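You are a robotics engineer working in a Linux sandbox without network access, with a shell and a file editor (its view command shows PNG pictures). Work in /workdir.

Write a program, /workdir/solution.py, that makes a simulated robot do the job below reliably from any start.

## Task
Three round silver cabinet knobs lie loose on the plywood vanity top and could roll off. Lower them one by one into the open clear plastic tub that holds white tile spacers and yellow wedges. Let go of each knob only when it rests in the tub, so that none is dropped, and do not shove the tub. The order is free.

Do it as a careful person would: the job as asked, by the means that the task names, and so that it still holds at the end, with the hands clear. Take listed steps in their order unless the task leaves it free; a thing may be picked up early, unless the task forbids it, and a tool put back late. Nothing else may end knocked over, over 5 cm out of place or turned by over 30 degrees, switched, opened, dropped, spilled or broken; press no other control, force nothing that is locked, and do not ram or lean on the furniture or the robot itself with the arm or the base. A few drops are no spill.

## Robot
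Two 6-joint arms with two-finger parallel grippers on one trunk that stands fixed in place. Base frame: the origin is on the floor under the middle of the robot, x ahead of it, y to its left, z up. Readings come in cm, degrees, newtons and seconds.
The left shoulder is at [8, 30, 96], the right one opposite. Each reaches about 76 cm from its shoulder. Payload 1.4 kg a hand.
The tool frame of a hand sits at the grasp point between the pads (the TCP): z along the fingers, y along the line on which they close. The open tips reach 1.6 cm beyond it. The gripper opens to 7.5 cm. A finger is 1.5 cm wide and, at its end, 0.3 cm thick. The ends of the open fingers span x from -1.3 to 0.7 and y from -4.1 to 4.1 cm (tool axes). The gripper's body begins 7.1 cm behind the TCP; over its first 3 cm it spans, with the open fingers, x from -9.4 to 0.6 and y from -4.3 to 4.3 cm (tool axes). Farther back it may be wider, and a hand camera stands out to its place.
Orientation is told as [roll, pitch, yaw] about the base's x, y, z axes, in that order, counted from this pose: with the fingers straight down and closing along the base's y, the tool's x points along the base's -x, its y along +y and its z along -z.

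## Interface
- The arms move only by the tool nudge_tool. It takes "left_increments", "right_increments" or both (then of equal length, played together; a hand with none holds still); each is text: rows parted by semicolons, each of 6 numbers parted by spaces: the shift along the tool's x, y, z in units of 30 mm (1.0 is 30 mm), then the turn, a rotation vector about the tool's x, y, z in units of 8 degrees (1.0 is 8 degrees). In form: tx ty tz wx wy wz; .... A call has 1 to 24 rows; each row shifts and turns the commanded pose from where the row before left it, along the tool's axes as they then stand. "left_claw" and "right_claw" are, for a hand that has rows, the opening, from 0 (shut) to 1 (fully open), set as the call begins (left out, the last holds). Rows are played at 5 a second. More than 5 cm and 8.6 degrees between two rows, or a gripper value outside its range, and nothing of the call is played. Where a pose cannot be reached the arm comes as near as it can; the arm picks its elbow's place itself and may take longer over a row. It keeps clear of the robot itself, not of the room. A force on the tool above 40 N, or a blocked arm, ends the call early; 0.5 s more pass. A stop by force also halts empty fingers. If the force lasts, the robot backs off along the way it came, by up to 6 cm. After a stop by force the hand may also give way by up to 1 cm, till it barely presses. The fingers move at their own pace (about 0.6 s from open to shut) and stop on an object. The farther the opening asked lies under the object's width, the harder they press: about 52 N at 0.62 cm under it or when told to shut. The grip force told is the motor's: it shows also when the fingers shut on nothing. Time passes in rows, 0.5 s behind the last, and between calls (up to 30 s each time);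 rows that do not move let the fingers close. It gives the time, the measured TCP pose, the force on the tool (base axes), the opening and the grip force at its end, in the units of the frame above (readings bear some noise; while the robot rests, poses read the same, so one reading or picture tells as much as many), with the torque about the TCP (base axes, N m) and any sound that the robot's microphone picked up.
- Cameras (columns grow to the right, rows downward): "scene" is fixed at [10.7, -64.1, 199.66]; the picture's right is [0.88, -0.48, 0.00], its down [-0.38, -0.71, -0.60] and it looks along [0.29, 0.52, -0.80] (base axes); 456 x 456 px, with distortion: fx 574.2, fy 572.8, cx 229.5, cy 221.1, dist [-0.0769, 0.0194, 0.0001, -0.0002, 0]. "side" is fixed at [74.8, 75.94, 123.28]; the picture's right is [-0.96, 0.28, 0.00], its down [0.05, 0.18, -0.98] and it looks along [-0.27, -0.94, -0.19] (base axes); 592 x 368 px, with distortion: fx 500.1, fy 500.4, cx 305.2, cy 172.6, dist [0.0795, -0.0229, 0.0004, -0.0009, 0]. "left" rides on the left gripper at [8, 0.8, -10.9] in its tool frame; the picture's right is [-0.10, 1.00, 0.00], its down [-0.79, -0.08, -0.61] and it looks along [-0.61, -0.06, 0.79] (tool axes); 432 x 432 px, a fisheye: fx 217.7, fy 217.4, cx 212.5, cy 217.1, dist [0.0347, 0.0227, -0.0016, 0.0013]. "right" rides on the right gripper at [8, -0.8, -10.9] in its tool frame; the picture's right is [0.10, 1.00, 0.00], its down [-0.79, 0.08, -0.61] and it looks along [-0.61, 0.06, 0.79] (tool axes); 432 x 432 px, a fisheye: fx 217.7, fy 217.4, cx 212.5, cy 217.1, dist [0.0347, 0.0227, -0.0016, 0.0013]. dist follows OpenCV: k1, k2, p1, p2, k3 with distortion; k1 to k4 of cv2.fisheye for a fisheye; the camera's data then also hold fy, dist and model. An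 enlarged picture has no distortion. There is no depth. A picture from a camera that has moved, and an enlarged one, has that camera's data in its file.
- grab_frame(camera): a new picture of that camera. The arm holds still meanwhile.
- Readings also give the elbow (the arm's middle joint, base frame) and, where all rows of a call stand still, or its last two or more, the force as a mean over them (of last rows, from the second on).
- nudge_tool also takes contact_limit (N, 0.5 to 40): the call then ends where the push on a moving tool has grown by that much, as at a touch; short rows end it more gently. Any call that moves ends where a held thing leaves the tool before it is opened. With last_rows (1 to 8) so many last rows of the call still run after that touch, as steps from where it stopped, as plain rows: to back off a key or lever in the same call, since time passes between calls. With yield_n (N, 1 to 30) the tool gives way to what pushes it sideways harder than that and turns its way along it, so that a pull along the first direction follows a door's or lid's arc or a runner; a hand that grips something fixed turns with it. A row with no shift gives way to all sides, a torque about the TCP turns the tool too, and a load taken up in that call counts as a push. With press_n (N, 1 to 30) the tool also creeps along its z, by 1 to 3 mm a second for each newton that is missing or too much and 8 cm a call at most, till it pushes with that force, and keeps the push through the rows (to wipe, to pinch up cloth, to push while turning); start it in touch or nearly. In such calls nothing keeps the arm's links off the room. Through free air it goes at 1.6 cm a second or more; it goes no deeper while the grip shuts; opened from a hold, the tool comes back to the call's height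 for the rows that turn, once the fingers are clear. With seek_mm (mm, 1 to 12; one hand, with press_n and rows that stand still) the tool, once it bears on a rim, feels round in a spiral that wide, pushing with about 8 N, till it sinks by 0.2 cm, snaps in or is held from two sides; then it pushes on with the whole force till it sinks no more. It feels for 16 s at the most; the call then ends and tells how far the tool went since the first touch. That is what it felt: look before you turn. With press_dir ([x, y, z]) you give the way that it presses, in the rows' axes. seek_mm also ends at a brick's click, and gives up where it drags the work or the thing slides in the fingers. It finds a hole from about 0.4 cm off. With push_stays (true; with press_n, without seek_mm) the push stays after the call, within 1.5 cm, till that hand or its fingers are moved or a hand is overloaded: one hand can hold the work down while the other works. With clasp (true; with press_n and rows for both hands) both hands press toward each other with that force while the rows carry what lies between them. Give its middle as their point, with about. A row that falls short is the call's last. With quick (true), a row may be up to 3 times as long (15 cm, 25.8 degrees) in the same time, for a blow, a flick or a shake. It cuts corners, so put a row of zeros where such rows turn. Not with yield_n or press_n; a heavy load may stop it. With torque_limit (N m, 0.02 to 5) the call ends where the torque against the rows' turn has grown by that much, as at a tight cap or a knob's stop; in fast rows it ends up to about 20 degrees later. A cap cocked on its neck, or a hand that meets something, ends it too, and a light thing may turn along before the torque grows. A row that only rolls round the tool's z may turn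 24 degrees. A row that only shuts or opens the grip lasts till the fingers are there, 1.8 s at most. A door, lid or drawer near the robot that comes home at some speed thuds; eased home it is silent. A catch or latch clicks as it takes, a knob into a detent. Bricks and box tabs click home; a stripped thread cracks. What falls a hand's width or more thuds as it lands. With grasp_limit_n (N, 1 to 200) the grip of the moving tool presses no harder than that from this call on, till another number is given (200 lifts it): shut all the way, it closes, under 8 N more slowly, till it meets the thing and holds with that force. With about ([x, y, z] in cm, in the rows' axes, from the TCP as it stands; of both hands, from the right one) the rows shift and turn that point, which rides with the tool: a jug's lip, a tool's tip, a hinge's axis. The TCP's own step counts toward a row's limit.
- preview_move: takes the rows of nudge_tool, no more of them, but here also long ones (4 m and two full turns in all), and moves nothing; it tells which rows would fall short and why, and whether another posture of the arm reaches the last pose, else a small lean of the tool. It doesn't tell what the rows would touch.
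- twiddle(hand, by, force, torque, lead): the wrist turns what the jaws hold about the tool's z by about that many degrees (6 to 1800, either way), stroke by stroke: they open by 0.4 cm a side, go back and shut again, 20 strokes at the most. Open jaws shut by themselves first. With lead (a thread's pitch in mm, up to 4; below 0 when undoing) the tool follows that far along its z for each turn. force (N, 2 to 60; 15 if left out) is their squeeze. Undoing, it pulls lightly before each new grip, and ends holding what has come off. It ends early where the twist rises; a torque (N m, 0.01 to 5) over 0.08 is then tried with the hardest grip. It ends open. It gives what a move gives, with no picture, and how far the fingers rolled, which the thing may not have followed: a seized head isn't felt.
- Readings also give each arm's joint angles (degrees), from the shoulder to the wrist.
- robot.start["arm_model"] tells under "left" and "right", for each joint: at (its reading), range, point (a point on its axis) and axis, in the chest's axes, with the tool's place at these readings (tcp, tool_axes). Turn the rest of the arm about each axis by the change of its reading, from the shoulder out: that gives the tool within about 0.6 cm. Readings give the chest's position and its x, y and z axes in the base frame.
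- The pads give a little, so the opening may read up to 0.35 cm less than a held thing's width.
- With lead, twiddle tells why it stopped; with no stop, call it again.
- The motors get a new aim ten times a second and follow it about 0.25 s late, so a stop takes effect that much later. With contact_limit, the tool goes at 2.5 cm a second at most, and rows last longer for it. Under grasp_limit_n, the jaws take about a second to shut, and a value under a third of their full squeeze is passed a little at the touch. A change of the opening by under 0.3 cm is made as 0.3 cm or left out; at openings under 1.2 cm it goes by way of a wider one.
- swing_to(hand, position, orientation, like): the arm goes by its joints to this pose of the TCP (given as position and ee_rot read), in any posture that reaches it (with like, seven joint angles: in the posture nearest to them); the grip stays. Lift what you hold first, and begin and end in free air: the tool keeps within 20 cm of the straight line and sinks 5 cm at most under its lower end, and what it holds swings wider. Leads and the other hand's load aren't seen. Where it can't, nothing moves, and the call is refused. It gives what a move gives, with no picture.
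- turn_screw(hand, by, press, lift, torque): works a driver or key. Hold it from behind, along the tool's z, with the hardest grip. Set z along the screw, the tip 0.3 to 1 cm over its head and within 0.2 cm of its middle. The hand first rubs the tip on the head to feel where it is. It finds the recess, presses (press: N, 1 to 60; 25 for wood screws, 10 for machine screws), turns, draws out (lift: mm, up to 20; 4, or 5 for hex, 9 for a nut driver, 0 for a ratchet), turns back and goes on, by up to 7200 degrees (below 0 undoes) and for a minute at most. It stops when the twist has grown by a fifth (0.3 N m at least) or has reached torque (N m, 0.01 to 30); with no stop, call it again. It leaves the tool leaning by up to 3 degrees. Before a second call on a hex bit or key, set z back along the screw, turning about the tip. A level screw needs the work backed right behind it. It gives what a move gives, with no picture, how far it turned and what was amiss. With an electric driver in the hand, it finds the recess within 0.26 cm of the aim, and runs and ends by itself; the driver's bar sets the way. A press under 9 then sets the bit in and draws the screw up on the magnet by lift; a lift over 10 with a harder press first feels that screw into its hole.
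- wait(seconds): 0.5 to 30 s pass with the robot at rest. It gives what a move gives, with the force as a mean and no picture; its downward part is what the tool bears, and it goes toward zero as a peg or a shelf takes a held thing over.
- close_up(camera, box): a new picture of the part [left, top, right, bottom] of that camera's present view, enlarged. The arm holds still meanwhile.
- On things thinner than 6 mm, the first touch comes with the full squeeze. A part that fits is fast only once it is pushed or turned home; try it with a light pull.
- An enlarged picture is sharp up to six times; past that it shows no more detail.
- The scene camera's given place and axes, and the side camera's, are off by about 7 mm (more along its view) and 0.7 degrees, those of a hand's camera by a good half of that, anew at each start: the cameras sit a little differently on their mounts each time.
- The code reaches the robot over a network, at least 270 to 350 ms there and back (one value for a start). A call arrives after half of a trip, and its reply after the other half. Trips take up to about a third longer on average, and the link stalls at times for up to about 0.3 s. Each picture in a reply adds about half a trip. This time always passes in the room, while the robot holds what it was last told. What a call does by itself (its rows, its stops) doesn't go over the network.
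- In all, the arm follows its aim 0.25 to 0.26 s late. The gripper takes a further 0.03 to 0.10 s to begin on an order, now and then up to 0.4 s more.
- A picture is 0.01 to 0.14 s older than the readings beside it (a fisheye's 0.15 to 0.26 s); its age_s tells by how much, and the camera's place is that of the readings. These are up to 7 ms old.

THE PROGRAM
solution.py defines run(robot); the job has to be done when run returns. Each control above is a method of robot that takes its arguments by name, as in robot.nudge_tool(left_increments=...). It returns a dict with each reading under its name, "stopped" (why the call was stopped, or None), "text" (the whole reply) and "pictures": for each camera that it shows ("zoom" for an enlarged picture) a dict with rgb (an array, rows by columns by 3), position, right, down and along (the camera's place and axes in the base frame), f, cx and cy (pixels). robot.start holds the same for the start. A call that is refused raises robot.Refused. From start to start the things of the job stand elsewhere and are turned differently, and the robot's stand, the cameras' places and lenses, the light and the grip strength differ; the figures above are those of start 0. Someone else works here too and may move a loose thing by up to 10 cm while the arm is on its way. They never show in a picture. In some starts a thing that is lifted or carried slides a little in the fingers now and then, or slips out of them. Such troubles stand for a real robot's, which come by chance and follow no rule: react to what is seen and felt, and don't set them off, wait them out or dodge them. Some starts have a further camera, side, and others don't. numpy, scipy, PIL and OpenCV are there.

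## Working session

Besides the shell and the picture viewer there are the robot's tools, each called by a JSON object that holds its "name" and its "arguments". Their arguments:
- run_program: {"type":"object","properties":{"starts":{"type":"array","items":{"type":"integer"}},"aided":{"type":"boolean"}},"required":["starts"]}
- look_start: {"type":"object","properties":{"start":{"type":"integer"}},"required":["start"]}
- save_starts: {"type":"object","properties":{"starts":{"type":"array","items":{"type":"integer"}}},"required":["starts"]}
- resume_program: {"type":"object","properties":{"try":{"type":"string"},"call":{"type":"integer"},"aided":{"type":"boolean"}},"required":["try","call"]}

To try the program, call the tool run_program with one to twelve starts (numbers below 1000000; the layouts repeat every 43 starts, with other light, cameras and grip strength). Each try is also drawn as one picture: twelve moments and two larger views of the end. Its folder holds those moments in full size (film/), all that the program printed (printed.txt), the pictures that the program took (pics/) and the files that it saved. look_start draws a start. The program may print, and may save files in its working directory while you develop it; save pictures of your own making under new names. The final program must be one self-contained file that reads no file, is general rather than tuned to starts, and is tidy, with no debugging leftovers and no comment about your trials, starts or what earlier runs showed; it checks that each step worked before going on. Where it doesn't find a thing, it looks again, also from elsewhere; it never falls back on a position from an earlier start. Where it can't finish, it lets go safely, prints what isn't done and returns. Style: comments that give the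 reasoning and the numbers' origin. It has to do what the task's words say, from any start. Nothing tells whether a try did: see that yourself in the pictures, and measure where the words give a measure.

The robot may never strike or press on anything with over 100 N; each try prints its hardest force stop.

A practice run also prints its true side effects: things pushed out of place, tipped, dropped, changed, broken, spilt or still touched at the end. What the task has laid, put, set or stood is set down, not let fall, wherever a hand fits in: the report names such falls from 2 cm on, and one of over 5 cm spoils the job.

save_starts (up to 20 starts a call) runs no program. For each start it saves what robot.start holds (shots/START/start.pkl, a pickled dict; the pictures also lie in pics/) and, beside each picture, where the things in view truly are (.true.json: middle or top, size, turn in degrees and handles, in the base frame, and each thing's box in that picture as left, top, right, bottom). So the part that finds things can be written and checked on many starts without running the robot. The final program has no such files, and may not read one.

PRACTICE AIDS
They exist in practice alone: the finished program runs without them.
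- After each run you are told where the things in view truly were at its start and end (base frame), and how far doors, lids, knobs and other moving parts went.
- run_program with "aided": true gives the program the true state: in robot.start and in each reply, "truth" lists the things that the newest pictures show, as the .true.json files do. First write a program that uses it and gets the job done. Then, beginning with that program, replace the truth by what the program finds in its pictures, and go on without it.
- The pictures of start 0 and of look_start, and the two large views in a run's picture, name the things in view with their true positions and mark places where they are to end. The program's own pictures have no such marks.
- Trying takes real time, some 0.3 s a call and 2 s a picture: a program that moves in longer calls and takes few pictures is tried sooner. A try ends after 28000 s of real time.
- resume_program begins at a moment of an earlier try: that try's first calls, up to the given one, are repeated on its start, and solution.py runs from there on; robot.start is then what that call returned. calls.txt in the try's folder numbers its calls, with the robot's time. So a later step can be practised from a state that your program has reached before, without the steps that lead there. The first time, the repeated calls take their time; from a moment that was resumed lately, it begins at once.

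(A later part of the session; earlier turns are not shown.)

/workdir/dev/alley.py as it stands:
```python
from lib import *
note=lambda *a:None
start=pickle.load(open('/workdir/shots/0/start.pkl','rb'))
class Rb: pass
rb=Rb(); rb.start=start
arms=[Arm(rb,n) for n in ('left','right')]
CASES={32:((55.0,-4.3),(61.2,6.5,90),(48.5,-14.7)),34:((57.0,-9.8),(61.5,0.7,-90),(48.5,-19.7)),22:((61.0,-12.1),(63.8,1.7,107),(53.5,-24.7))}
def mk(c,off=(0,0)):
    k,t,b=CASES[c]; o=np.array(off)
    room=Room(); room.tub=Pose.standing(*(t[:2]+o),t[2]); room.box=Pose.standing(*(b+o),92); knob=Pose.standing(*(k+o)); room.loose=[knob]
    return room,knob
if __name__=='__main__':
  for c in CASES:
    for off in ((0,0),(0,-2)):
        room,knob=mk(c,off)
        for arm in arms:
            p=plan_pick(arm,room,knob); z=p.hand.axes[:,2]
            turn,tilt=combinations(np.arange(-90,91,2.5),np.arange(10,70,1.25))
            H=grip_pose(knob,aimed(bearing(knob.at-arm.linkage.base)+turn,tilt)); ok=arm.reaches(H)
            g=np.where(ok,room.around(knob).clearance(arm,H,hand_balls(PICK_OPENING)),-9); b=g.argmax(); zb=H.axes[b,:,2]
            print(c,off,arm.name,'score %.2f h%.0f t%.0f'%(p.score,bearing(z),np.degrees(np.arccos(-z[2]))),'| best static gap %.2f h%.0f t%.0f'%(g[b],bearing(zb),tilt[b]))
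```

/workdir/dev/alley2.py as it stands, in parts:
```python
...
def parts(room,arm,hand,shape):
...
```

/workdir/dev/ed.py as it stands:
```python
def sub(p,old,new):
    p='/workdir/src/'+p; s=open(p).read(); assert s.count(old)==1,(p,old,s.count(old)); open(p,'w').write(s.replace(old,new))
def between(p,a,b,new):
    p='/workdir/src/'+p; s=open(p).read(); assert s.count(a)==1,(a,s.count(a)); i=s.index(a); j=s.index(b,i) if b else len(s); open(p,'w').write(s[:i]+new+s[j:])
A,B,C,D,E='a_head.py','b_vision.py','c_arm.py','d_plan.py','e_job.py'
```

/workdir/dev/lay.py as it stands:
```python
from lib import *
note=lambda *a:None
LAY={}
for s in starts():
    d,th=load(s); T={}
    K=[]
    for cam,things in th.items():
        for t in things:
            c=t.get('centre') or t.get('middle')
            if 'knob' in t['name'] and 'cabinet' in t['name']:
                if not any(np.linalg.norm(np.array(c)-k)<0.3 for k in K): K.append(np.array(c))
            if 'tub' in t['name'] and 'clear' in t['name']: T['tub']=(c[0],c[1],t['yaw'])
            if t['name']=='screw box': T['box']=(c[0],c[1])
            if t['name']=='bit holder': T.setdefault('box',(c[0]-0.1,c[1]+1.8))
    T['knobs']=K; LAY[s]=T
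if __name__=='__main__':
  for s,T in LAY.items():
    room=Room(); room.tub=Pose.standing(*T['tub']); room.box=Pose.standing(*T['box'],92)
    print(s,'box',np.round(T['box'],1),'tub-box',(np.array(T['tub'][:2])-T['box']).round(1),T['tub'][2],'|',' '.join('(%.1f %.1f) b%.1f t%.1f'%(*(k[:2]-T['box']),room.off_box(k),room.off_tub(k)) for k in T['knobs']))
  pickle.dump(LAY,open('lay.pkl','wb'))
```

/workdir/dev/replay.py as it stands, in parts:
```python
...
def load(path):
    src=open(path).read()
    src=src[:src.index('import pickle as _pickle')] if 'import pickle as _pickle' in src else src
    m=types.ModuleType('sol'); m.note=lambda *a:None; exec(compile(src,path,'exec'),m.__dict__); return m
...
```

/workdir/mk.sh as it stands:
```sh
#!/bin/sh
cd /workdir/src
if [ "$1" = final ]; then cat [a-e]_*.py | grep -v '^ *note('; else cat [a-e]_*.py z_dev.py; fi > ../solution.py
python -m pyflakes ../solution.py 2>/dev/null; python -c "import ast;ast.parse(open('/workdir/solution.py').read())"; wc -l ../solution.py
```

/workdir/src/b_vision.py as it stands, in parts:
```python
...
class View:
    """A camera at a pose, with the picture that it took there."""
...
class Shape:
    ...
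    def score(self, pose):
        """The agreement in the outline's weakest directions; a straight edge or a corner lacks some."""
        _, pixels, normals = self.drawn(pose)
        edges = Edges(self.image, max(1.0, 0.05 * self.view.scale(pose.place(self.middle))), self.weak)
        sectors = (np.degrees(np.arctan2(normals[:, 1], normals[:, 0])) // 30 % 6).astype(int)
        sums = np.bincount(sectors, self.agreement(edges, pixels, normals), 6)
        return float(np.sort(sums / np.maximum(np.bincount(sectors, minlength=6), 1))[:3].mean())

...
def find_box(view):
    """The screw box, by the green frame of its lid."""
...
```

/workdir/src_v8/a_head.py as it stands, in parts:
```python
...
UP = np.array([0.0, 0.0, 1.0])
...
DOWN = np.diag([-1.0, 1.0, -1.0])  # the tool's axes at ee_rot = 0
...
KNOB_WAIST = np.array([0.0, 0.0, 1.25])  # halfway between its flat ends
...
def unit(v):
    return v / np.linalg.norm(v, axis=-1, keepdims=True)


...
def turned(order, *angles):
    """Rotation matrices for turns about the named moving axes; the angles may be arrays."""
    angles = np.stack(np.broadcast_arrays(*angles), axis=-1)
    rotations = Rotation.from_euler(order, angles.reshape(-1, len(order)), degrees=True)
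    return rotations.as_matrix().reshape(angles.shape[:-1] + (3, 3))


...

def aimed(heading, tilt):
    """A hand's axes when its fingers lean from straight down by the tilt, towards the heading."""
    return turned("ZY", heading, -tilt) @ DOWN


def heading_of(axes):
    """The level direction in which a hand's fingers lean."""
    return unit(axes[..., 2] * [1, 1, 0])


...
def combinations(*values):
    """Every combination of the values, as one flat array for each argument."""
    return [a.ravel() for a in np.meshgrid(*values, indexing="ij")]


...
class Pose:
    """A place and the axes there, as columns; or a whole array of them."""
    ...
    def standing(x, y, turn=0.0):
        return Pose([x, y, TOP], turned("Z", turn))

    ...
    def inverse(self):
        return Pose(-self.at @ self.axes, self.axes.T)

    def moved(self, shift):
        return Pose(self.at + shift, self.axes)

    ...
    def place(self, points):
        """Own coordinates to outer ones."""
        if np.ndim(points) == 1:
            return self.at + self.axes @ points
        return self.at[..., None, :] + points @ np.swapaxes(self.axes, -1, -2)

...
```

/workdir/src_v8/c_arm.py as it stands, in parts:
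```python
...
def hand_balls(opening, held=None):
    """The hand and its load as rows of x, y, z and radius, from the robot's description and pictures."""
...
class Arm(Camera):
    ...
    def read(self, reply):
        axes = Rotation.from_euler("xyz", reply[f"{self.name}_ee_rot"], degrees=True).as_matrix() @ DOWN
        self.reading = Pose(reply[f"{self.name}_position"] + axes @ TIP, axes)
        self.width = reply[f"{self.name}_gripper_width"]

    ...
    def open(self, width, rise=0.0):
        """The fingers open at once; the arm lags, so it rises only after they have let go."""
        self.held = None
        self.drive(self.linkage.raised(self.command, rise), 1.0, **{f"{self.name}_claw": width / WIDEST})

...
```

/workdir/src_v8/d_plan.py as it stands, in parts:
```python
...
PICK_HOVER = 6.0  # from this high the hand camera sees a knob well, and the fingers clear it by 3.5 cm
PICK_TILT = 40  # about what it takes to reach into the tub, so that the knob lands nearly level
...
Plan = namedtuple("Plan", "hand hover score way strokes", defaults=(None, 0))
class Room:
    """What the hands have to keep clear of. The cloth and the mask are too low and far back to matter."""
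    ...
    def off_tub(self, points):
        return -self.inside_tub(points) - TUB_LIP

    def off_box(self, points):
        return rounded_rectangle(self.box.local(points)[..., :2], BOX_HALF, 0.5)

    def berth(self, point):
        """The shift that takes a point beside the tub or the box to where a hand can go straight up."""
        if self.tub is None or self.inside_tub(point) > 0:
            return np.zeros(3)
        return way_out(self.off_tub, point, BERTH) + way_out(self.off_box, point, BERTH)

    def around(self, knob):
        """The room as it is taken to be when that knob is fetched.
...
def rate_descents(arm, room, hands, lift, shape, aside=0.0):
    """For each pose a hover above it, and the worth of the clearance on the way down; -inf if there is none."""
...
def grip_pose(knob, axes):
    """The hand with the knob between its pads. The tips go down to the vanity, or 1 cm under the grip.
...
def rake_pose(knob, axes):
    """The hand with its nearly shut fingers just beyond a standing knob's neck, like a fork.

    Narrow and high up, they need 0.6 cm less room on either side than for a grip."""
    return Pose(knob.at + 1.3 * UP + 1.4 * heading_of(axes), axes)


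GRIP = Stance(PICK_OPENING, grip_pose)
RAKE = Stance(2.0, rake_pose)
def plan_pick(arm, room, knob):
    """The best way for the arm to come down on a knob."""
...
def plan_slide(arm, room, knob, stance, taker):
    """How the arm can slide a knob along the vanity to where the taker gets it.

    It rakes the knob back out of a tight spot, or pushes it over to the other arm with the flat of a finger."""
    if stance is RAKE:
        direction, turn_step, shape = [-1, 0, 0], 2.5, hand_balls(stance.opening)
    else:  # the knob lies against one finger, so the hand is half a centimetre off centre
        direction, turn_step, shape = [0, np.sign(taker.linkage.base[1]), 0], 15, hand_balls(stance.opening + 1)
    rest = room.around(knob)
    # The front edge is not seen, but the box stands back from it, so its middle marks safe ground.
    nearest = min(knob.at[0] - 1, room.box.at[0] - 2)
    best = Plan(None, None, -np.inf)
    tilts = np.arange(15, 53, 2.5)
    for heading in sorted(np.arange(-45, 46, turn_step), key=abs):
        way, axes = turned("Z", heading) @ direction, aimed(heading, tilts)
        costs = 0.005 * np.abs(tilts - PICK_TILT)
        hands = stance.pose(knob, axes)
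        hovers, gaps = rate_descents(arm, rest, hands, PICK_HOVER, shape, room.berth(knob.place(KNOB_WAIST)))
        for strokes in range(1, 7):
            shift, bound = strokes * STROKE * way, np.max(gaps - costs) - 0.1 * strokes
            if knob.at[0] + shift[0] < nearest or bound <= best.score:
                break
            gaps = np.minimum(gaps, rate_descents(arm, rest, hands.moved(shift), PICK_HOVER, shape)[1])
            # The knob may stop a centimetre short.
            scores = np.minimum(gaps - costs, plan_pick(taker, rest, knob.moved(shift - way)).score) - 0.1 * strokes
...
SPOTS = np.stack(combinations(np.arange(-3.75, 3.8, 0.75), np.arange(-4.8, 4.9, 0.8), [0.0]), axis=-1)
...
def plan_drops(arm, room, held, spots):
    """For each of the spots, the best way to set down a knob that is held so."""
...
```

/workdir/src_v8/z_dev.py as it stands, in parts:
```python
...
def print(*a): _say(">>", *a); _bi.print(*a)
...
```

```bash
cd /workdir/dev; python - <<'E'
import re
s=open('lay.py').read()
s=s.replace("""    T['knobs']=K; LAY[s]=T""","""    if 'box' not in T:
        b,q=find_box(View(d['pictures']['scene'])); T['box']=(48.5 if b.at[0]<51 else 53.5, round((b.at[1]+4.7)/5)*5-4.7); print('guessed',s,b.at,q)
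    T['knobs']=K; LAY[s]=T""")
open('lay.py','w').write(s)
E
OMP_NUM_THREADS=1 python lay.py
```

```text
guessed 0 [ 53.75 -21.5   89.6 ] 0.7610954
guessed 1 [ 47.75 -18.5   89.6 ] 0.59836894
guessed 2 [ 47.75 -18.25  89.6 ] 0.77284276
guessed 6 [ 53.   -19.25  89.6 ] 0.47021493
guessed 9 [ 49.5  -27.25  89.6 ] 0.9035718
guessed 12 [ 47.75 -19.    89.6 ] 0.49946693
guessed 13 [ 53.75 -23.75  89.6 ] 0.8509818
guessed 14 [ 49.  -25.5  89.6] 0.8404247
guessed 15 [ 48.25 -17.5   89.6 ] 0.8987002
guessed 16 [ 53.25 -23.75  89.6 ] 0.847364
guessed 17 [ 49.25 -24.75  89.6 ] 0.8177215
guessed 18 [ 49.   -20.75  89.6 ] 0.6702066
guessed 19 [ 54.  -21.   89.6] 0.8865382
guessed 26 [ 51.   -26.25  89.6 ] 0.8890268
guessed 30 [ 48.25 -18.5   89.6 ] 0.8676294
guessed 31 [ 47.5 -19.5  89.6] 0.78539246
guessed 34 [ 48.25 -21.25  89.6 ] 0.5044951
guessed 37 [ 53.75 -19.75  89.6 ] 0.78335994
guessed 38 [ 50.  -20.5  89.6] 0.6944066
guessed 39 [ 48.25 -19.5   89.6 ] 0.870999
guessed 40 [ 49.   -24.75  89.6 ] 0.77350813
guessed 41 [ 48.75 -20.25  89.6 ] 0.809523
0 box [ 53.5 -19.7] tub-box [13.  24.6] -94.0 | (0.6 38.6) b33.4 t8.9 (-6.8 8.6) b4.4 t15.6 (-1.5 18.6) b13.4 t6.3
1 box [ 48.5 -19.7] tub-box [13.  20.4] -90.0 | (7.6 47.1) b42.0 t19.4 (1.8 16.0) b10.7 t3.2 (-1.2 40.2) b35.0 t14.8
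2 box [ 48.5 -19.7] tub-box [12.7 25.1] 14.0 | (9.9 45.7) b40.8 t12.6 (-1.3 9.7) b4.5 t11.4 (0.7 26.8) b21.6 t3.9
3 box [ 48.5 -14.7] tub-box [10.7 22.6] 57.0 | (7.3 48.9) b43.7 t16.8 (-5.7 15.2) b10.3 t8.6 (-5.5 24.4) b19.4 t6.9
4 box [ 43.5 -19.7] tub-box [10.6 16.3] -60.0 | (8.0 46.4) b41.3 t21.2 (-4.0 10.7) b5.6 t7.4 (3.5 34.9) b29.6 t12.4
5 box [ 48.5 -14.7] tub-box [12.5 16. ] 163.0 | (-6.8 33.0) b28.1 t16.8 (-0.9 13.1) b7.9 t4.8 (-3.0 39.2) b34.1 t18.2
6 box [ 53.5 -19.7] tub-box [12.9 19.6] -77.0 | (3.4 44.2) b38.9 t18.8 (0.1 12.1) b6.9 t6.1 (-4.9 38.5) b33.4 t16.7
7 box [ 53.5 -14.7] tub-box [11.9 24.1] -175.0 | (0.1 33.6) b28.4 t5.4 (6.0 10.0) b5.2 t5.8 (0.5 17.5) b12.3 t4.6
8 box [ 48.5 -14.7] tub-box [11.2 20.9] 47.0 | (-4.7 48.6) b43.5 t22.9 (-4.3 10.4) b5.3 t11.0 (-6.6 25.0) b20.1 t8.6
9 box [ 48.5 -29.7] tub-box [14.5 27.3] -2.0 | (11.4 45.2) b40.6 t9.7 (1.3 14.2) b8.9 t8.8 (-7.4 32.8) b27.9 t14.8
10 box [ 43.5 -24.7] tub-box [12.3 26.5] -104.0 | (12.6 39.4) b35.2 t5.3 (0.1 10.7) b5.5 t11.2 (6.9 37.9) b32.7 t3.0
11 box [ 43.5 -19.7] tub-box [13.  20.4] -90.0 | (-4.6 31.5) b26.4 t11.1 (-1.0 9.9) b4.7 t7.7 (2.1 26.5) b21.2 t3.0
12 box [ 48.5 -19.7] tub-box [11.8 21.1] 112.0 | (3.0 41.6) b36.3 t15.0 (-7.4 5.6) b3.1 t15.7 (-4.5 17.7) b12.6 t8.3
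13 box [ 53.5 -24.7] tub-box [10.5 23.5] -58.0 | (10.1 42.6) b37.8 t9.9 (1.0 8.5) b3.3 t8.3 (-7.4 24.9) b20.1 t8.2
14 box [ 48.5 -24.7] tub-box [14.3  9.5] -5.0 | (11.8 39.5) b35.1 t21.6 (-0.3 25.9) b20.7 t12.2 (-1.4 32.9) b27.7 t18.3
15 box [ 48.5 -19.7] tub-box [11.2 19.4] -88.0 | (-6.6 27.7) b22.8 t10.1 (-0.1 12.4) b7.2 t3.8 (9.6 32.0) b27.3 t5.3
16 box [ 53.5 -24.7] tub-box [12.5 17.6] -15.0 | (-2.0 45.8) b40.6 t21.9 (-4.1 10.8) b5.7 t8.4 (0.2 19.0) b13.8 t4.9
17 box [ 48.5 -24.7] tub-box [11.4 17.7] 130.0 | (7.0 39.4) b34.2 t13.0 (-4.2 27.9) b22.8 t10.5 (-5.6 22.0) b17.0 t8.0
18 box [ 48.5 -19.7] tub-box [10.4 22.5] 111.0 | (0.3 49.5) b44.3 t21.5 (-5.7 14.1) b9.2 t10.0 (-4.3 29.5) b24.4 t6.5
19 box [ 53.5 -19.7] tub-box [10.8 20.9] -90.0 | (-6.1 38.1) b33.1 t14.3 (-6.1 20.1) b15.2 t8.8 (9.4 31.4) b26.7 t3.2
20 box [ 48.5 -14.7] tub-box [12.8 21.4] 20.0 | (7.2 36.6) b31.5 t8.1 (-0.3 21.4) b16.2 t5.0 (-6.6 28.5) b23.6 t11.0
21 box [ 43.5 -19.7] tub-box [13.8 22.5] 7.0 | (-3.8 51.1) b46.0 t24.1 (-1.0 18.9) b13.7 t7.8 (1.6 27.7) b22.4 t4.3
22 box [ 53.5 -24.7] tub-box [10.3 26.4] 107.0 | (6.8 44.6) b39.4 t11.1 (7.5 12.6) b8.2 t5.2 (-6.7 18.6) b13.8 t10.5
23 box [ 43.5 -24.7] tub-box [12.8 25. ] -99.0 | (11.4 41.2) b36.7 t8.5 (4.8 10.0) b4.8 t8.8 (-4.6 32.5) b27.4 t10.3
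24 box [ 43.5 -19.7] tub-box [13.2 22.9] -97.0 | (0.0 30.2) b25.0 t6.0 (-1.2 13.1) b7.9 t7.6 (-6.1 39.7) b34.7 t15.8
25 box [ 48.5 -14.7] tub-box [10.8 15. ] -170.0 | (7.5 41.0) b35.9 t18.1 (-2.0 20.8) b15.7 t4.7 (5.1 34.7) b29.4 t12.3
26 box [ 53.5 -24.7] tub-box [ 6.8 22.5] 3.0 | (-7.1 42.3) b37.4 t14.5 (-9.1 21.4) b17.1 t8.6 (-12.1 30.8) b27.0 t11.6
27 box [ 43.5 -24.7] tub-box [12.4 16.1] 2.0 | (10.9 43.5) b38.8 t19.4 (-6.5 14.9) b10.1 t11.6 (8.1 32.8) b27.8 t8.8
28 box [ 53.5 -24.7] tub-box [13.  20.4] -90.0 | (-0.1 43.3) b38.1 t17.1 (0.7 13.5) b8.3 t4.6 (8.4 32.7) b27.8 t5.0
29 box [ 53.5 -24.7] tub-box [12.3 16.1] 113.0 | (3.9 41.5) b36.2 t19.4 (-4.3 20.7) b15.6 t7.4 (-2.1 34.4) b29.3 t15.2
30 box [ 48.5 -19.7] tub-box [12.3 24.8] -105.0 | (7.6 36.7) b31.6 t3.4 (-3.6 24.5) b19.4 t7.2 (-0.8 40.5) b35.3 t10.7
31 box [ 48.5 -19.7] tub-box [12.5 22.5] -155.0 | (-1.0 38.9) b33.7 t12.5 (-0.8 13.7) b8.5 t8.5 (-6.4 17.6) b12.8 t11.9
32 box [ 48.5 -14.7] tub-box [12.7 21.2] 90.0 | (1.7 42.5) b37.2 t14.9 (6.5 10.4) b5.8 t3.5 (1.2 27.4) b22.1 t3.6
33 box [ 43.5 -19.7] tub-box [12.3 22.9] 85.0 | (11.4 42.2) b37.7 t11.8 (-2.6 28.6) b23.5 t7.3 (0.0 22.3) b17.1 t4.2
34 box [ 48.5 -19.7] tub-box [13.  20.4] -90.0 | (8.1 34.2) b29.2 t6.5 (8.5 9.9) b6.5 t3.2 (-0.3 29.8) b24.6 t6.5
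35 box [ 43.5 -19.7] tub-box [11.9 24.6] -92.0 | (2.0 39.8) b34.5 t8.7 (-2.3 13.3) b8.2 t8.3 (-7.2 39.2) b34.3 t14.3
36 box [ 48.5 -14.7] tub-box [12.7 18.9] -76.0 | (8.6 46.6) b41.6 t20.6 (-4.7 9.9) b4.9 t11.0 (-6.1 32.4) b27.4 t13.4
37 box [ 53.5 -19.7] tub-box [10.4 15.6] 79.0 | (-7.2 34.7) b29.8 t16.2 (-5.2 21.3) b16.3 t8.4 (10.4 33.5) b29.0 t10.3
38 box [ 48.5 -19.7] tub-box [13.2 22. ] 169.0 | (0.5 22.4) b17.2 t5.2 (7.6 6.4) b3.8 t8.3 (-6.1 23.2) b18.3 t11.9
39 box [ 48.5 -19.7] tub-box [12.2 16.8] 6.0 | (-6.7 24.2) b19.3 t11.3 (0.2 16.5) b11.3 t4.7 (-5.0 32.1) b27.1 t13.2
40 box [ 48.5 -24.7] tub-box [11.  17.5] -56.0 | (3.6 36.3) b31.0 t12.4 (-5.6 17.3) b12.3 t6.9 (-7.1 34.4) b29.5 t16.8
41 box [ 48.5 -19.7] tub-box [13.1 23.6] -80.0 | (-0.4 35.0) b29.8 t8.0 (-1.4 15.0) b9.8 t7.8 (0.0 26.1) b20.9 t4.4
42 box [ 53.5 -34.7] tub-box [12.8 19.3] 9.0 | (1.9 50.6) b45.3 t24.6 (0.8 15.5) b10.3 t5.1 (1.1 25.5) b20.2 t3.8
```

```bash
cd /workdir/dev; cat > al8.py <<'E'
from alley import *
import time,sys
exec(open('alley2.py').read().split('for c in')[0].split('\n',1)[1])
def heading_of(axes): return unit(np.cross(axes[...,1],UP))
def aimed(h,t,r=0): return turned('ZXY',h,r,-t)@DOWN
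h,t,r=combinations(np.arange(-70,31,5.),np.arange(10,63,2.5),[-24,-16,-8,0,8,16,24])
AX=aimed(h,t,r)
CASES[38]=((56.1,-13.3),(61.7,2.3,169),(48.5,-19.7))
for c in (38,34,32):
  room,knob=mk(c); rm=room.around(knob)
  for arm in arms:
    H=rake_pose(knob,AX)
    hov,g=rate_descents(arm,rm,H,PICK_HOVER,hand_balls(2.0),room.berth(knob.place(KNOB_WAIST)))
    G=[g]
    for n in (1,2):
        G.append(np.minimum(G[-1],rate_descents(arm,rm,H.moved(-3*n*heading_of(AX)),PICK_HOVER,hand_balls(2.0))[1]))
    for ro in (0,8,16,24):
        out=[]
        for g in G:
            gg=np.where(np.abs(r)<=ro,g,-9); b=gg.argmax(); out.append('%.2f h%.0f t%.1f r%.0f'%(gg[b],h[b],t[b],r[b]))
        print(c,arm.name,'roll<=',ro,' | '.join(out),*parts(rm,arm,H[b],hand_balls(2.0)))
E
OMP_NUM_THREADS=1 python al8.py
```

```text
38 left roll<= 0 -9.00 h-70 t10.0 r-24 | -9.00 h-70 t10.0 r-24 | -9.00 h-70 t10.0 r-24 tub 2.07 at [  7.7   0.8 -12.9] r1.6 box 1.34 at [ 0.  -1.3 -0. ] r0.0
38 left roll<= 8 0.24 h-40 t52.5 r-8 | 0.24 h-40 t52.5 r-8 | 0.24 h-40 t52.5 r-8 tub 0.81 at [ -0.1   4.3 -11.7] r0.0 box 0.53 at [ -8.7  -2.9 -10.2] r1.6
38 left roll<= 16 0.77 h-30 t52.5 r-16 | 0.77 h-30 t52.5 r-16 | 0.77 h-30 t52.5 r-16 tub 0.82 at [ -1.7   2.9 -10.2] r1.6 box 0.77 at [ 0.7 -2.7 -5.1] r-0.0
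38 left roll<= 24 0.77 h-30 t52.5 r-16 | 0.77 h-30 t52.5 r-16 | 0.77 h-30 t52.5 r-16 tub 0.82 at [ -1.7   2.9 -10.2] r1.6 box 0.77 at [ 0.7 -2.7 -5.1] r-0.0
38 right roll<= 0 -9.00 h-70 t10.0 r-24 | -9.00 h-70 t10.0 r-24 | -9.00 h-70 t10.0 r-24 tub 2.07 at [  7.7   0.8 -12.9] r1.6 box -1.09 at [ -3.8 -12.1 -15.2] r4.0
38 right roll<= 8 -9.00 h-70 t10.0 r-24 | -9.00 h-70 t10.0 r-24 | -9.00 h-70 t10.0 r-24 tub 2.07 at [  7.7   0.8 -12.9] r1.6 box -1.09 at [ -3.8 -12.1 -15.2] r4.0
38 right roll<= 16 0.40 h-30 t52.5 r-16 | 0.40 h-30 t52.5 r-16 | 0.40 h-30 t52.5 r-16 tub 0.82 at [ -1.7   2.9 -10.2] r1.6 box 0.77 at [ 0.7 -2.7 -5.1] r-0.0
38 right roll<= 24 0.40 h-30 t52.5 r-16 | 0.40 h-30 t52.5 r-16 | 0.40 h-30 t52.5 r-16 tub 0.82 at [ -1.7   2.9 -10.2] r1.6 box 0.77 at [ 0.7 -2.7 -5.1] r-0.0
34 left roll<= 0 0.38 h-10 t55.0 r0 | 0.38 h-10 t55.0 r0 | 0.38 h-10 t55.0 r0 tub 0.72 at [ -1.7   2.9 -10.2] r1.6 box 0.79 at [  7.7  -0.8 -12.9] r1.6
34 left roll<= 8 0.38 h-10 t55.0 r0 | 0.38 h-10 t55.0 r0 | 0.38 h-10 t55.0 r0 tub 0.72 at [ -1.7   2.9 -10.2] r1.6 box 0.79 at [  7.7  -0.8 -12.9] r1.6
34 left roll<= 16 0.38 h-10 t55.0 r0 | 0.38 h-10 t55.0 r0 | 0.38 h-10 t55.0 r0 tub 0.72 at [ -1.7   2.9 -10.2] r1.6 box 0.79 at [  7.7  -0.8 -12.9] r1.6
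34 left roll<= 24 0.38 h-10 t55.0 r0 | 0.38 h-10 t55.0 r0 | 0.38 h-10 t55.0 r0 tub 0.72 at [ -1.7   2.9 -10.2] r1.6 box 0.79 at [  7.7  -0.8 -12.9] r1.6
34 right roll<= 0 0.12 h-10 t45.0 r0 | 0.12 h-10 t45.0 r0 | 0.12 h-10 t45.0 r0 tub 0.41 at [-0.1  4.3 -8.7] r0.0 box 0.92 at [ -1.7  -2.9 -10.2] r1.6
34 right roll<= 8 0.12 h-10 t45.0 r0 | 0.12 h-10 t45.0 r0 | 0.12 h-10 t45.0 r0 tub 0.41 at [-0.1  4.3 -8.7] r0.0 box 0.92 at [ -1.7  -2.9 -10.2] r1.6
34 right roll<= 16 0.12 h-10 t45.0 r0 | 0.12 h-10 t45.0 r0 | 0.12 h-10 t45.0 r0 tub 0.41 at [-0.1  4.3 -8.7] r0.0 box 0.92 at [ -1.7  -2.9 -10.2] r1.6
34 right roll<= 24 0.12 h-10 t45.0 r0 | 0.12 h-10 t45.0 r0 | 0.12 h-10 t45.0 r0 tub 0.41 at [-0.1  4.3 -8.7] r0.0 box 0.92 at [ -1.7  -2.9 -10.2] r1.6
32 left roll<= 0 1.30 h-15 t47.5 r0 | 1.16 h-15 t50.0 r0 | 1.16 h-15 t50.0 r0 tub 1.56 at [ -1.7   2.9 -10.2] r1.6 box 1.16 at [ -8.7  -2.9 -10.2] r1.6
32 left roll<= 8 1.30 h-15 t47.5 r0 | 1.16 h-15 t50.0 r0 | 1.16 h-15 t50.0 r0 tub 1.56 at [ -1.7   2.9 -10.2] r1.6 box 1.16 at [ -8.7  -2.9 -10.2] r1.6
32 left roll<= 16 1.30 h-15 t47.5 r0 | 1.16 h-15 t50.0 r0 | 1.16 h-15 t50.0 r0 tub 1.56 at [ -1.7   2.9 -10.2] r1.6 box 1.16 at [ -8.7  -2.9 -10.2] r1.6
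32 left roll<= 24 1.30 h-15 t47.5 r0 | 1.16 h-15 t50.0 r0 | 1.16 h-15 t50.0 r0 tub 1.56 at [ -1.7   2.9 -10.2] r1.6 box 1.16 at [ -8.7  -2.9 -10.2] r1.6
32 right roll<= 0 0.80 h-20 t42.5 r0 | 0.80 h-20 t42.5 r0 | 0.80 h-20 t42.5 r0 tub 0.85 at [-0.1  4.3 -8.7] r0.0 box 1.33 at [ -5.2  -2.9 -10.2] r1.6
32 right roll<= 8 0.88 h-10 t40.0 r-8 | 0.80 h-20 t42.5 r0 | 0.80 h-20 t42.5 r0 tub 0.85 at [-0.1  4.3 -8.7] r0.0 box 1.33 at [ -5.2  -2.9 -10.2] r1.6
32 right roll<= 16 0.88 h-10 t40.0 r-8 | 0.80 h-20 t42.5 r0 | 0.80 h-20 t42.5 r0 tub 0.85 at [-0.1  4.3 -8.7] r0.0 box 1.33 at [ -5.2  -2.9 -10.2] r1.6
32 right roll<= 24 0.88 h-10 t40.0 r-8 | 0.80 h-20 t42.5 r0 | 0.80 h-20 t42.5 r0 tub 0.85 at [-0.1  4.3 -8.7] r0.0 box 1.33 at [ -5.2  -2.9 -10.2] r1.6
```

```bash
cd /workdir; python - <<'E'
import sys; sys.path.insert(0,'/workdir/dev')
from ed import *
sub(A,'''def aimed(heading, tilt):
    """A hand's axes when its fingers lean from straight down by the tilt, towards the heading."""
    return turned("ZY", heading, -tilt) @ DOWN


def heading_of(axes):
    """The level direction in which a hand's fingers lean."""
    return unit(axes[..., 2] * [1, 1, 0])
''','''def aimed(heading, tilt, bank=0.0):
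    """A hand's axes when its fingers lean from straight down by the tilt, towards the heading, and by the bank aside."""
    return turned("ZXY", heading, bank, -tilt) @ DOWN


def heading_of(axes):
    """The level direction ahead of a hand, square to the line on which its fingers close."""
    return unit(np.cross(axes[..., 1], UP))
''')
between(D,'''    if stance is RAKE:
        direction, turn_step''','''        hands = stance.pose(knob, axes)''','''    if stance is RAKE:  # it needs no level grip, so the hand's wide body may bank away from a wall
        direction, turn_step, banks, shape = [-1, 0, 0], 2.5, np.arange(-20, 21, 5), hand_balls(stance.opening)
    else:  # the knob lies against one finger, so the hand is half a centimetre off centre
        direction, turn_step, banks = [0, np.sign(taker.linkage.base[1]), 0], 15, [0]
        shape = hand_balls(stance.opening + 1)
    rest = room.around(knob)
    # The front edge is not seen, but the box stands back from it, so its middle marks safe ground.
    nearest = min(knob.at[0] - 1, room.box.at[0] - 2)
    best = Plan(None, None, -np.inf)
    tilt, bank = combinations(np.arange(15, 56, 2.5), banks)
    costs = 0.005 * np.abs(tilt - PICK_TILT) + 0.015 * np.abs(bank)
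    for heading in sorted(np.arange(-60, 61, turn_step), key=abs):
        way, axes = turned("Z", heading) @ direction, aimed(heading, tilt, bank)
''')
E
sed -n '/^def plan_slide/,/^def plan_task/p' src/d_plan.py; cd dev; cat > cov.py <<'E'
from alley import *
import sys,time
LAY=pickle.load(open('lay.pkl','rb'))
def best_way(room,knob):
    model=Pose.standing(0,0); held=grip_pose(model,aimed(0,PICK_TILT)).inverse()@model
    drops=room.drops
    picks={a:plan_pick(a,room,knob).score for a in arms}
    R={(a.name[0].upper(),):min(picks[a]-0.4,drops[a]) for a in arms}
    if max(R.values())<0.3:
        for a,st,tk in itertools.product(arms,(GRIP,RAKE),arms):
            if picks[tk]<1 and np.isfinite(drops[tk]) and (st is RAKE or a is not tk):
                R[(('r' if st is RAKE else 'p') if a.name=='left' else ('s' if st is RAKE else 'q'),tk.name)]=min(plan_slide(a,room,knob,st,tk).score-0.4,drops[tk])-0.2
    k=max(R,key=R.get); return k[0],R[k]
def mkroom(s):
    T=LAY[s]; room=Room(); room.tub=Pose.standing(*T['tub']); room.box=Pose.standing(*T['box'],92)
    model=Pose.standing(0,0); held=grip_pose(model,aimed(0,PICK_TILT)).inverse()@model
    room.drops={a:plan_drops(a,room,held,SPOTS).score.max() for a in arms}
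    return room
if __name__=='__main__':
  for s in map(int,sys.argv[1:]):
    room=mkroom(s); t0=time.time(); n=0
    print(s,'box',room.box.at,'tub',room.tub.at,'drops',[round(v,1) for v in room.drops.values()])
    xs=np.arange(2,13.1,2); print('y\\x  ',' '.join('%5d'%x for x in xs))
    for y in np.arange(13,2,-2.):
        row=[]
        for x in xs:
            k=Pose.standing(*(room.box.at[:2]+[x,y])); room.loose=[k]
            if room.off_box(k.at)<1.6 or room.off_tub(k.at)<0.8: row.append('    #'); continue
            w,sc=best_way(room,k); n+=1
            row.append('%4.1f%s'%(sc,w) if np.isfinite(sc) else '    .')
        print('%5.1f'%y,' '.join(row))
    print('time per case',(time.time()-t0)/n)
E
(OMP_NUM_THREADS=1 python cov.py 38 7 23 12 > /tmp/c1.txt 2>&1 &  OMP_NUM_THREADS=1 python cov.py 34 22 9 3 > /tmp/c2.txt 2>&1; wait); cat /tmp/c1.txt /tmp/c2.txt
```

```text
def plan_slide(arm, room, knob, stance, taker):
    """How the arm can slide a knob along the vanity to where the taker gets it.

    It rakes the knob back out of a tight spot, or pushes it over to the other arm with the flat of a finger."""
    if stance is RAKE:  # it needs no level grip, so the hand's wide body may bank away from a wall
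        direction, turn_step, banks, shape = [-1, 0, 0], 2.5, np.arange(-20, 21, 5), hand_balls(stance.opening)
    else:  # the knob lies against one finger, so the hand is half a centimetre off centre
        direction, turn_step, banks = [0, np.sign(taker.linkage.base[1]), 0], 15, [0]
        shape = hand_balls(stance.opening + 1)
    rest = room.around(knob)
    # The front edge is not seen, but the box stands back from it, so its middle marks safe ground.
    nearest = min(knob.at[0] - 1, room.box.at[0] - 2)
    best = Plan(None, None, -np.inf)
    tilt, bank = combinations(np.arange(15, 56, 2.5), banks)
    costs = 0.005 * np.abs(tilt - PICK_TILT) + 0.015 * np.abs(bank)
    for heading in sorted(np.arange(-60, 61, turn_step), key=abs):
        way, axes = turned("Z", heading) @ direction, aimed(heading, tilt, bank)
        hands = stance.pose(knob, axes)
        hovers, gaps = rate_descents(arm, rest, hands, PICK_HOVER, shape, room.berth(knob.place(KNOB_WAIST)))
        for strokes in range(1, 7):
            shift, bound = strokes * STROKE * way, np.max(gaps - costs) - 0.1 * strokes
            if knob.at[0] + shift[0] < nearest or bound <= best.score:
                break
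            gaps = np.minimum(gaps, rate_descents(arm, rest, hands.moved(shift), PICK_HOVER, shape)[1])
            # The knob may stop a centimetre short.
            scores = np.minimum(gaps - costs, plan_pick(taker, rest, knob.moved(shift - way)).score) - 0.1 * strokes
            if scores.max() > best.score:
                chosen = np.argmax(gaps - costs)
                best = Plan(hands[chosen], hovers[chosen], scores.max(), way, strokes)
    return best


def plan_task(room, task):
38 box [ 48.5 -19.7  89.6] tub [61.7  2.3 89.6] drops [np.float64(1.8), np.float64(0.2)]
y\x       2     4     6     8    10    12
 13.0  1.0L  0.9r  0.2r -0.5r -1.4s     .
 11.0  1.0L  0.7L  0.3L  0.5r -0.1s -0.6s
  9.0  0.7s  1.2r  0.6r  0.2r -0.1r -0.0R
  7.0 -0.3r  0.0s  0.0r -0.2r -0.4r -0.3R
  5.0     #     # -1.6r -1.0r -1.4r -0.3R
  3.0     #     #     .     .     . -0.2R
time per case 0.9598963260650635
7 box [ 53.5 -14.7  89.6] tub [65.4  9.4 89.6] drops [np.float64(1.5), np.float64(-inf)]
y\x       2     4     6     8    10    12
 13.0  1.4L  0.4L  0.5r  0.2s -0.2s     .
 11.0  1.0L  0.7L  1.0L  0.6L  0.3s -0.8s
  9.0  0.8r  1.3r  0.8r  0.4r  0.0s -0.7s
  7.0 -0.3r -0.0r  0.1r -0.0r -0.8r     .
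  5.0     #     #     . -1.6r     .     .
  3.0     #     #     .     .     .     .
time per case 0.2410261332988739
23 box [ 43.5 -24.7  89.6] tub [56.3  0.3 89.6] drops [np.float64(2.1), np.float64(2.1)]
y\x       2     4     6     8    10    12
 13.0  2.0L  2.0L  1.3L  0.8R  0.7R  1.6R
 11.0  1.2L  0.9L  1.2L  1.4L  1.4R  1.5R
  9.0  0.4L  1.3s  1.2r  0.6L  0.9R  1.6R
  7.0 -0.3r  0.0s  0.5r  0.7s  0.7s  1.2R
  5.0     #     # -1.0r -0.3s -0.1s  0.7R
  3.0     #     #     .     . -0.9R  1.0R
time per case 0.7736061066389084
12 box [ 48.5 -19.7  89.6] tub [60.3  1.4 89.6] drops [np.float64(1.1), np.float64(2.2)]
y\x       2     4     6     8    10    12
 13.0  1.4R  0.3R     #     #     #     #
 11.0  0.6L  0.5r -0.3r     .     .     .
  9.0  0.6r  0.3r -0.0r -0.4r -1.3s     .
  7.0 -0.3r -0.1s -0.1r -0.7r -1.7r -0.7R
  5.0     #     #     .     .     . -0.7R
  3.0     #     #     .     .     . -0.2R
time per case 0.8142940316881452
34 box [ 48.5 -19.7  89.6] tub [61.5  0.7 89.6] drops [np.float64(1.6), np.float64(1.5)]
y\x       2     4     6     8    10    12
 13.0  1.5R  0.5R     #     #     #     #
 11.0  0.7L  0.5r -0.0r -0.9r     .     .
  9.0  0.7s  0.7r  0.2r -0.2r -1.1s     .
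  7.0 -0.3r  0.0s -0.2r -1.0r     . -0.4R
  5.0     #     #     .     .     . -0.7R
  3.0     #     #     .     .     . -0.2R
time per case 0.8237473453794207
22 box [ 53.5 -24.7  89.6] tub [63.8  1.7 89.6] drops [np.float64(0.5), np.float64(1.3)]
y\x       2     4     6     8    10    12
 13.0  1.3R  1.3R  1.0R  1.0R  1.2R  0.9R
 11.0  0.6R  0.4R  0.7R  1.2R  1.1R  1.2R
  9.0  0.3s  0.7s  0.7s  0.6s  0.6R  0.9R
  7.0 -1.4r -0.2s  0.1s  0.3s  0.1s  0.4R
  5.0     #     #     . -1.3s -1.1s -0.7s
  3.0     #     #     .     .     .     .
time per case 0.4349593296647072
9 box [ 48.5 -29.7  89.6] tub [63.  -2.4 89.6] drops [np.float64(1.1), np.float64(1.7)]
y\x       2     4     6     8    10    12
 13.0  1.7R  1.7R  1.7R  1.7R  1.7R  1.7R
 11.0  0.9L  0.9R  0.8R  1.5R  1.7R  1.7R
  9.0  0.6r  1.0s  1.5s  1.4s  1.2R  1.7R
  7.0 -1.2r -0.2s  0.4s  1.3s  0.3R  1.5R
  5.0     #     # -1.2s -0.1s  0.3s  0.8R
  3.0     #     #     .     . -0.8s  0.3R
time per case 0.6679021269083023
3 box [ 48.5 -14.7  89.6] tub [59.2  7.9 89.6] drops [np.float64(2.2), np.float64(1.2)]
y\x       2     4     6     8    10    12
 13.0  1.2R  0.5R  0.6r -0.1r -1.2s     #
 11.0  0.9L  0.7L  0.6L  0.4r  0.0r -0.4r
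  9.0  0.5r  0.9r  0.5r  0.5L  0.5L  0.3R
  7.0 -0.6r -0.0r  0.2r  0.2r  0.1r  0.2r
  5.0     #     # -1.4r -0.6r -0.5r -0.2r
  3.0     #     #     .     . -1.4R -0.1R
time per case 0.9992583490187122
```

```bash
cd /workdir; python - <<'E'
import sys; sys.path.insert(0,'/workdir/dev')
from ed import *
sub(D,'''    Narrow and high up, they need 0.6 cm less room on either side than for a grip."""
    return Pose(knob.at + 1.3 * UP + 1.4 * heading_of(axes), axes)
''','''    Narrow and high up, they need 0.6 cm less room on either side than for a grip. A banked fork goes
    lower, or its upper finger would catch the knob by the top and tip it."""
    return Pose(knob.at + (1.3 - 0.6 * np.abs(axes[..., 2:, 1])) * UP + 1.4 * heading_of(axes), axes)
''')
E
./mk.sh
```

```text
1807 ../solution.py
```

{"name": "run_program", "arguments": {"starts": [38,81,124], "aided": true}}

```text
start 38: the program ran to its end; ended at 378 s after 256 calls; force stops 0; side effects: none; picture: runs/069_start38/film.png
truly, at the start (base frame, cm): cabinet knob middle [49.0, 2.7, 90.8], turned -171.0 degrees; clear plastic tub middle [61.7, 2.3, 93.5], turned 169.0 degrees; cabinet knob middle [56.1, -13.3, 90.8], turned 58.0 degrees; cabinet knob middle [42.4, 3.5, 90.8], turned -148.0 degrees; construction screw middle [45.9, -19.5, 90.4], turned -88.0 degrees; construction screw middle [45.9, -19.5, 91.2], turned 92.0 degrees; construction screw middle [45.9, -19.5, 92.0], turned -88.0 degrees; construction screw middle [45.9, -19.5, 92.8], turned 91.0 degrees; construction screw middle [47.0, -20.1, 90.4], turned 92.0 degrees; construction screw middle [45.9, -19.5, 93.6], turned -88.0 degrees; construction screw middle [47.0, -20.1, 91.2], turned -88.0 degrees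; construction screw middle [47.0, -20.1, 92.0], turned 92.0 degrees; construction screw middle [47.0, -20.1, 92.8], turned -88.0 degrees; construction screw middle [47.0, -20.1, 93.6], turned 91.0 degrees; construction screw middle [48.0, -19.4, 90.4], turned -89.0 degrees; construction screw middle [48.0, -19.4, 91.2], turned 92.0 degrees
truly, at the end (base frame, cm): cabinet knob middle [63.3, 6.3, 93.7], turned -125.0 degrees; clear plastic tub middle [61.7, 2.3, 93.5], turned 169.0 degrees; cabinet knob middle [62.0, 2.2, 93.5], turned 128.0 degrees; cabinet knob middle [64.1, -0.7, 93.9], turned -139.0 degrees; construction screw middle [45.9, -19.5, 93.6], turned -88.0 degrees; bit holder middle [48.6, -21.5, 94.7], turned -88.0 degrees; construction screw middle [47.0, -20.1, 93.6], turned 91.0 degrees; screw box middle [48.5, -19.7, 98.0], turned -88.0 degrees; construction screw middle [48.0, -19.4, 93.6], turned -89.0 degrees; construction screw middle [48.0, -19.4, 92.0], turned -88.0 degrees; construction screw middle [49.0, -20.0, 93.6], turned 92.0 degrees; construction screw middle [48.0, -19.4, 90.4], turned -89.0 degrees; screw box lid middle [48.5, -19.7, 107.3], turned to -0.0 degrees (shut 0.0, open 168.0); construction screw middle [50.0, -19.3, 93.6], turned -88.0 degrees; construction screw middle [50.0, -19.3, 92.0], turned -88.0 degrees; construction screw middle [51.1, -19.9, 93.6], turned 92.0 degrees
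truly, parts that move: screw box lid turns from 0 (shut) to 168 (open) degrees: -0 at the start, -0 to -0 on the way, -0 at the end
Setback: the knob is not where it was.
3 of 3 knobs were set down in the tub.

start 81: the program ran to its end; ended at 342 s after 230 calls; force stops 0; side effects: none; picture: runs/069_start81/film.png
truly, at the start (base frame, cm): cabinet knob middle [49.0, 2.7, 90.8], turned -171.0 degrees; clear plastic tub middle [61.7, 2.3, 93.5], turned 169.0 degrees; cabinet knob middle [56.1, -13.3, 90.8], turned 58.0 degrees; cabinet knob middle [42.4, 3.5, 90.8], turned -148.0 degrees; construction screw middle [45.9, -19.5, 90.4], turned -88.0 degrees; construction screw middle [45.9, -19.5, 91.2], turned 92.0 degrees; construction screw middle [45.9, -19.5, 92.0], turned -88.0 degrees; construction screw middle [45.9, -19.5, 92.8], turned 91.0 degrees; construction screw middle [47.0, -20.1, 90.4], turned 92.0 degrees; construction screw middle [45.9, -19.5, 93.6], turned -88.0 degrees; construction screw middle [47.0, -20.1, 91.2], turned -88.0 degrees; construction screw middle [47.0, -20.1, 92.0], turned 92.0 degrees; construction screw middle [47.0, -20.1, 92.8], turned -88.0 degrees; construction screw middle [47.0, -20.1, 93.6], turned 91.0 degrees; construction screw middle [48.0, -19.4, 90.4], turned -89.0 degrees; construction screw middle [48.0, -19.4, 91.2], turned 92.0 degrees
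truly, at the end (base frame, cm): cabinet knob middle [61.1, 1.2, 93.6], turned -154.0 degrees; clear plastic tub middle [61.7, 2.3, 93.5], turned 169.0 degrees; cabinet knob middle [63.0, 5.2, 93.7], turned 131.0 degrees; cabinet knob middle [64.2, -0.8, 93.9], turned -136.0 degrees; construction screw middle [45.9, -19.5, 93.6], turned -88.0 degrees; bit holder middle [48.6, -21.5, 94.7], turned -88.0 degrees; construction screw middle [47.0, -20.1, 93.6], turned 91.0 degrees; construction screw middle [47.0, -20.1, 92.8], turned -88.0 degrees; construction screw middle [45.9, -19.5, 90.4], turned -88.0 degrees; construction screw middle [47.0, -20.1, 91.2], turned -88.0 degrees; screw box middle [48.5, -19.7, 98.0], turned -88.0 degrees; construction screw middle [48.0, -19.4, 93.6], turned -89.0 degrees; construction screw middle [48.0, -19.4, 92.0], turned -88.0 degrees; construction screw middle [49.0, -20.0, 93.6], turned 92.0 degrees; construction screw middle [49.0, -20.0, 92.8], turned -88.0 degrees; construction screw middle [48.0, -19.4, 90.4], turned -89.0 degrees
truly, parts that move: screw box lid turns from 0 (shut) to 168 (open) degrees: -0 at the start, -0 to -0 on the way, -0 at the end
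3 of 3 knobs were set down in the tub.

start 124: the program ran to its end; ended at 537 s after 359 calls; force stops 0; side effects: none; picture: runs/069_start124/film.png
truly, at the start (base frame, cm): cabinet knob middle [49.0, 2.7, 90.8], turned -171.0 degrees; clear plastic tub middle [61.7, 2.3, 93.5], turned 169.0 degrees; cabinet knob middle [56.1, -13.3, 90.8], turned 58.0 degrees; cabinet knob middle [42.4, 3.5, 90.8], turned -148.0 degrees; construction screw middle [45.9, -19.5, 90.4], turned -88.0 degrees; construction screw middle [45.9, -19.5, 91.2], turned 92.0 degrees; construction screw middle [45.9, -19.5, 92.0], turned -88.0 degrees; construction screw middle [45.9, -19.5, 92.8], turned 91.0 degrees; construction screw middle [47.0, -20.1, 90.4], turned 92.0 degrees; construction screw middle [45.9, -19.5, 93.6], turned -88.0 degrees; construction screw middle [47.0, -20.1, 91.2], turned -88.0 degrees; construction screw middle [47.0, -20.1, 92.0], turned 92.0 degrees; construction screw middle [47.0, -20.1, 92.8], turned -88.0 degrees; construction screw middle [47.0, -20.1, 93.6], turned 91.0 degrees; construction screw middle [48.0, -19.4, 90.4], turned -89.0 degrees; construction screw middle [48.0, -19.4, 91.2], turned 92.0 degrees
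truly, at the end (base frame, cm): cabinet knob middle [64.5, 6.8, 93.2], turned 89.0 degrees; clear plastic tub middle [61.7, 2.3, 93.5], turned 169.0 degrees; cabinet knob middle [62.7, 2.8, 93.7], turned 64.0 degrees; cabinet knob middle [64.3, -0.4, 93.8], turned -163.0 degrees; construction screw middle [45.9, -19.5, 93.6], turned -88.0 degrees; construction screw middle [45.9, -19.5, 92.8], turned 91.0 degrees; construction screw middle [45.9, -19.5, 92.0], turned -88.0 degrees; construction screw middle [47.0, -20.1, 93.6], turned 91.0 degrees; bit holder middle [48.6, -21.5, 94.7], turned -88.0 degrees; construction screw middle [47.0, -20.1, 92.8], turned -88.0 degrees; construction screw middle [45.9, -19.5, 90.4], turned -88.0 degrees; construction screw middle [47.0, -20.1, 92.0], turned 92.0 degrees; screw box middle [48.5, -19.7, 98.0], turned -88.0 degrees; construction screw middle [48.0, -19.4, 93.6], turned -89.0 degrees; construction screw middle [48.0, -19.4, 92.8], turned 92.0 degrees; construction screw middle [48.0, -19.4, 92.0], turned -88.0 degrees
truly, parts that move: screw box lid turns from 0 (shut) to 168 (open) degrees: -0 at the start, -0 to -0 on the way, -0 at the end
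Setback: the knob is not where it was.
Setback: a knob slipped out of the fingers.
Setback: a knob slipped out of the fingers.
Setback: the fingers did not close squarely on the knob.
3 of 3 knobs were set down in the tub.
```

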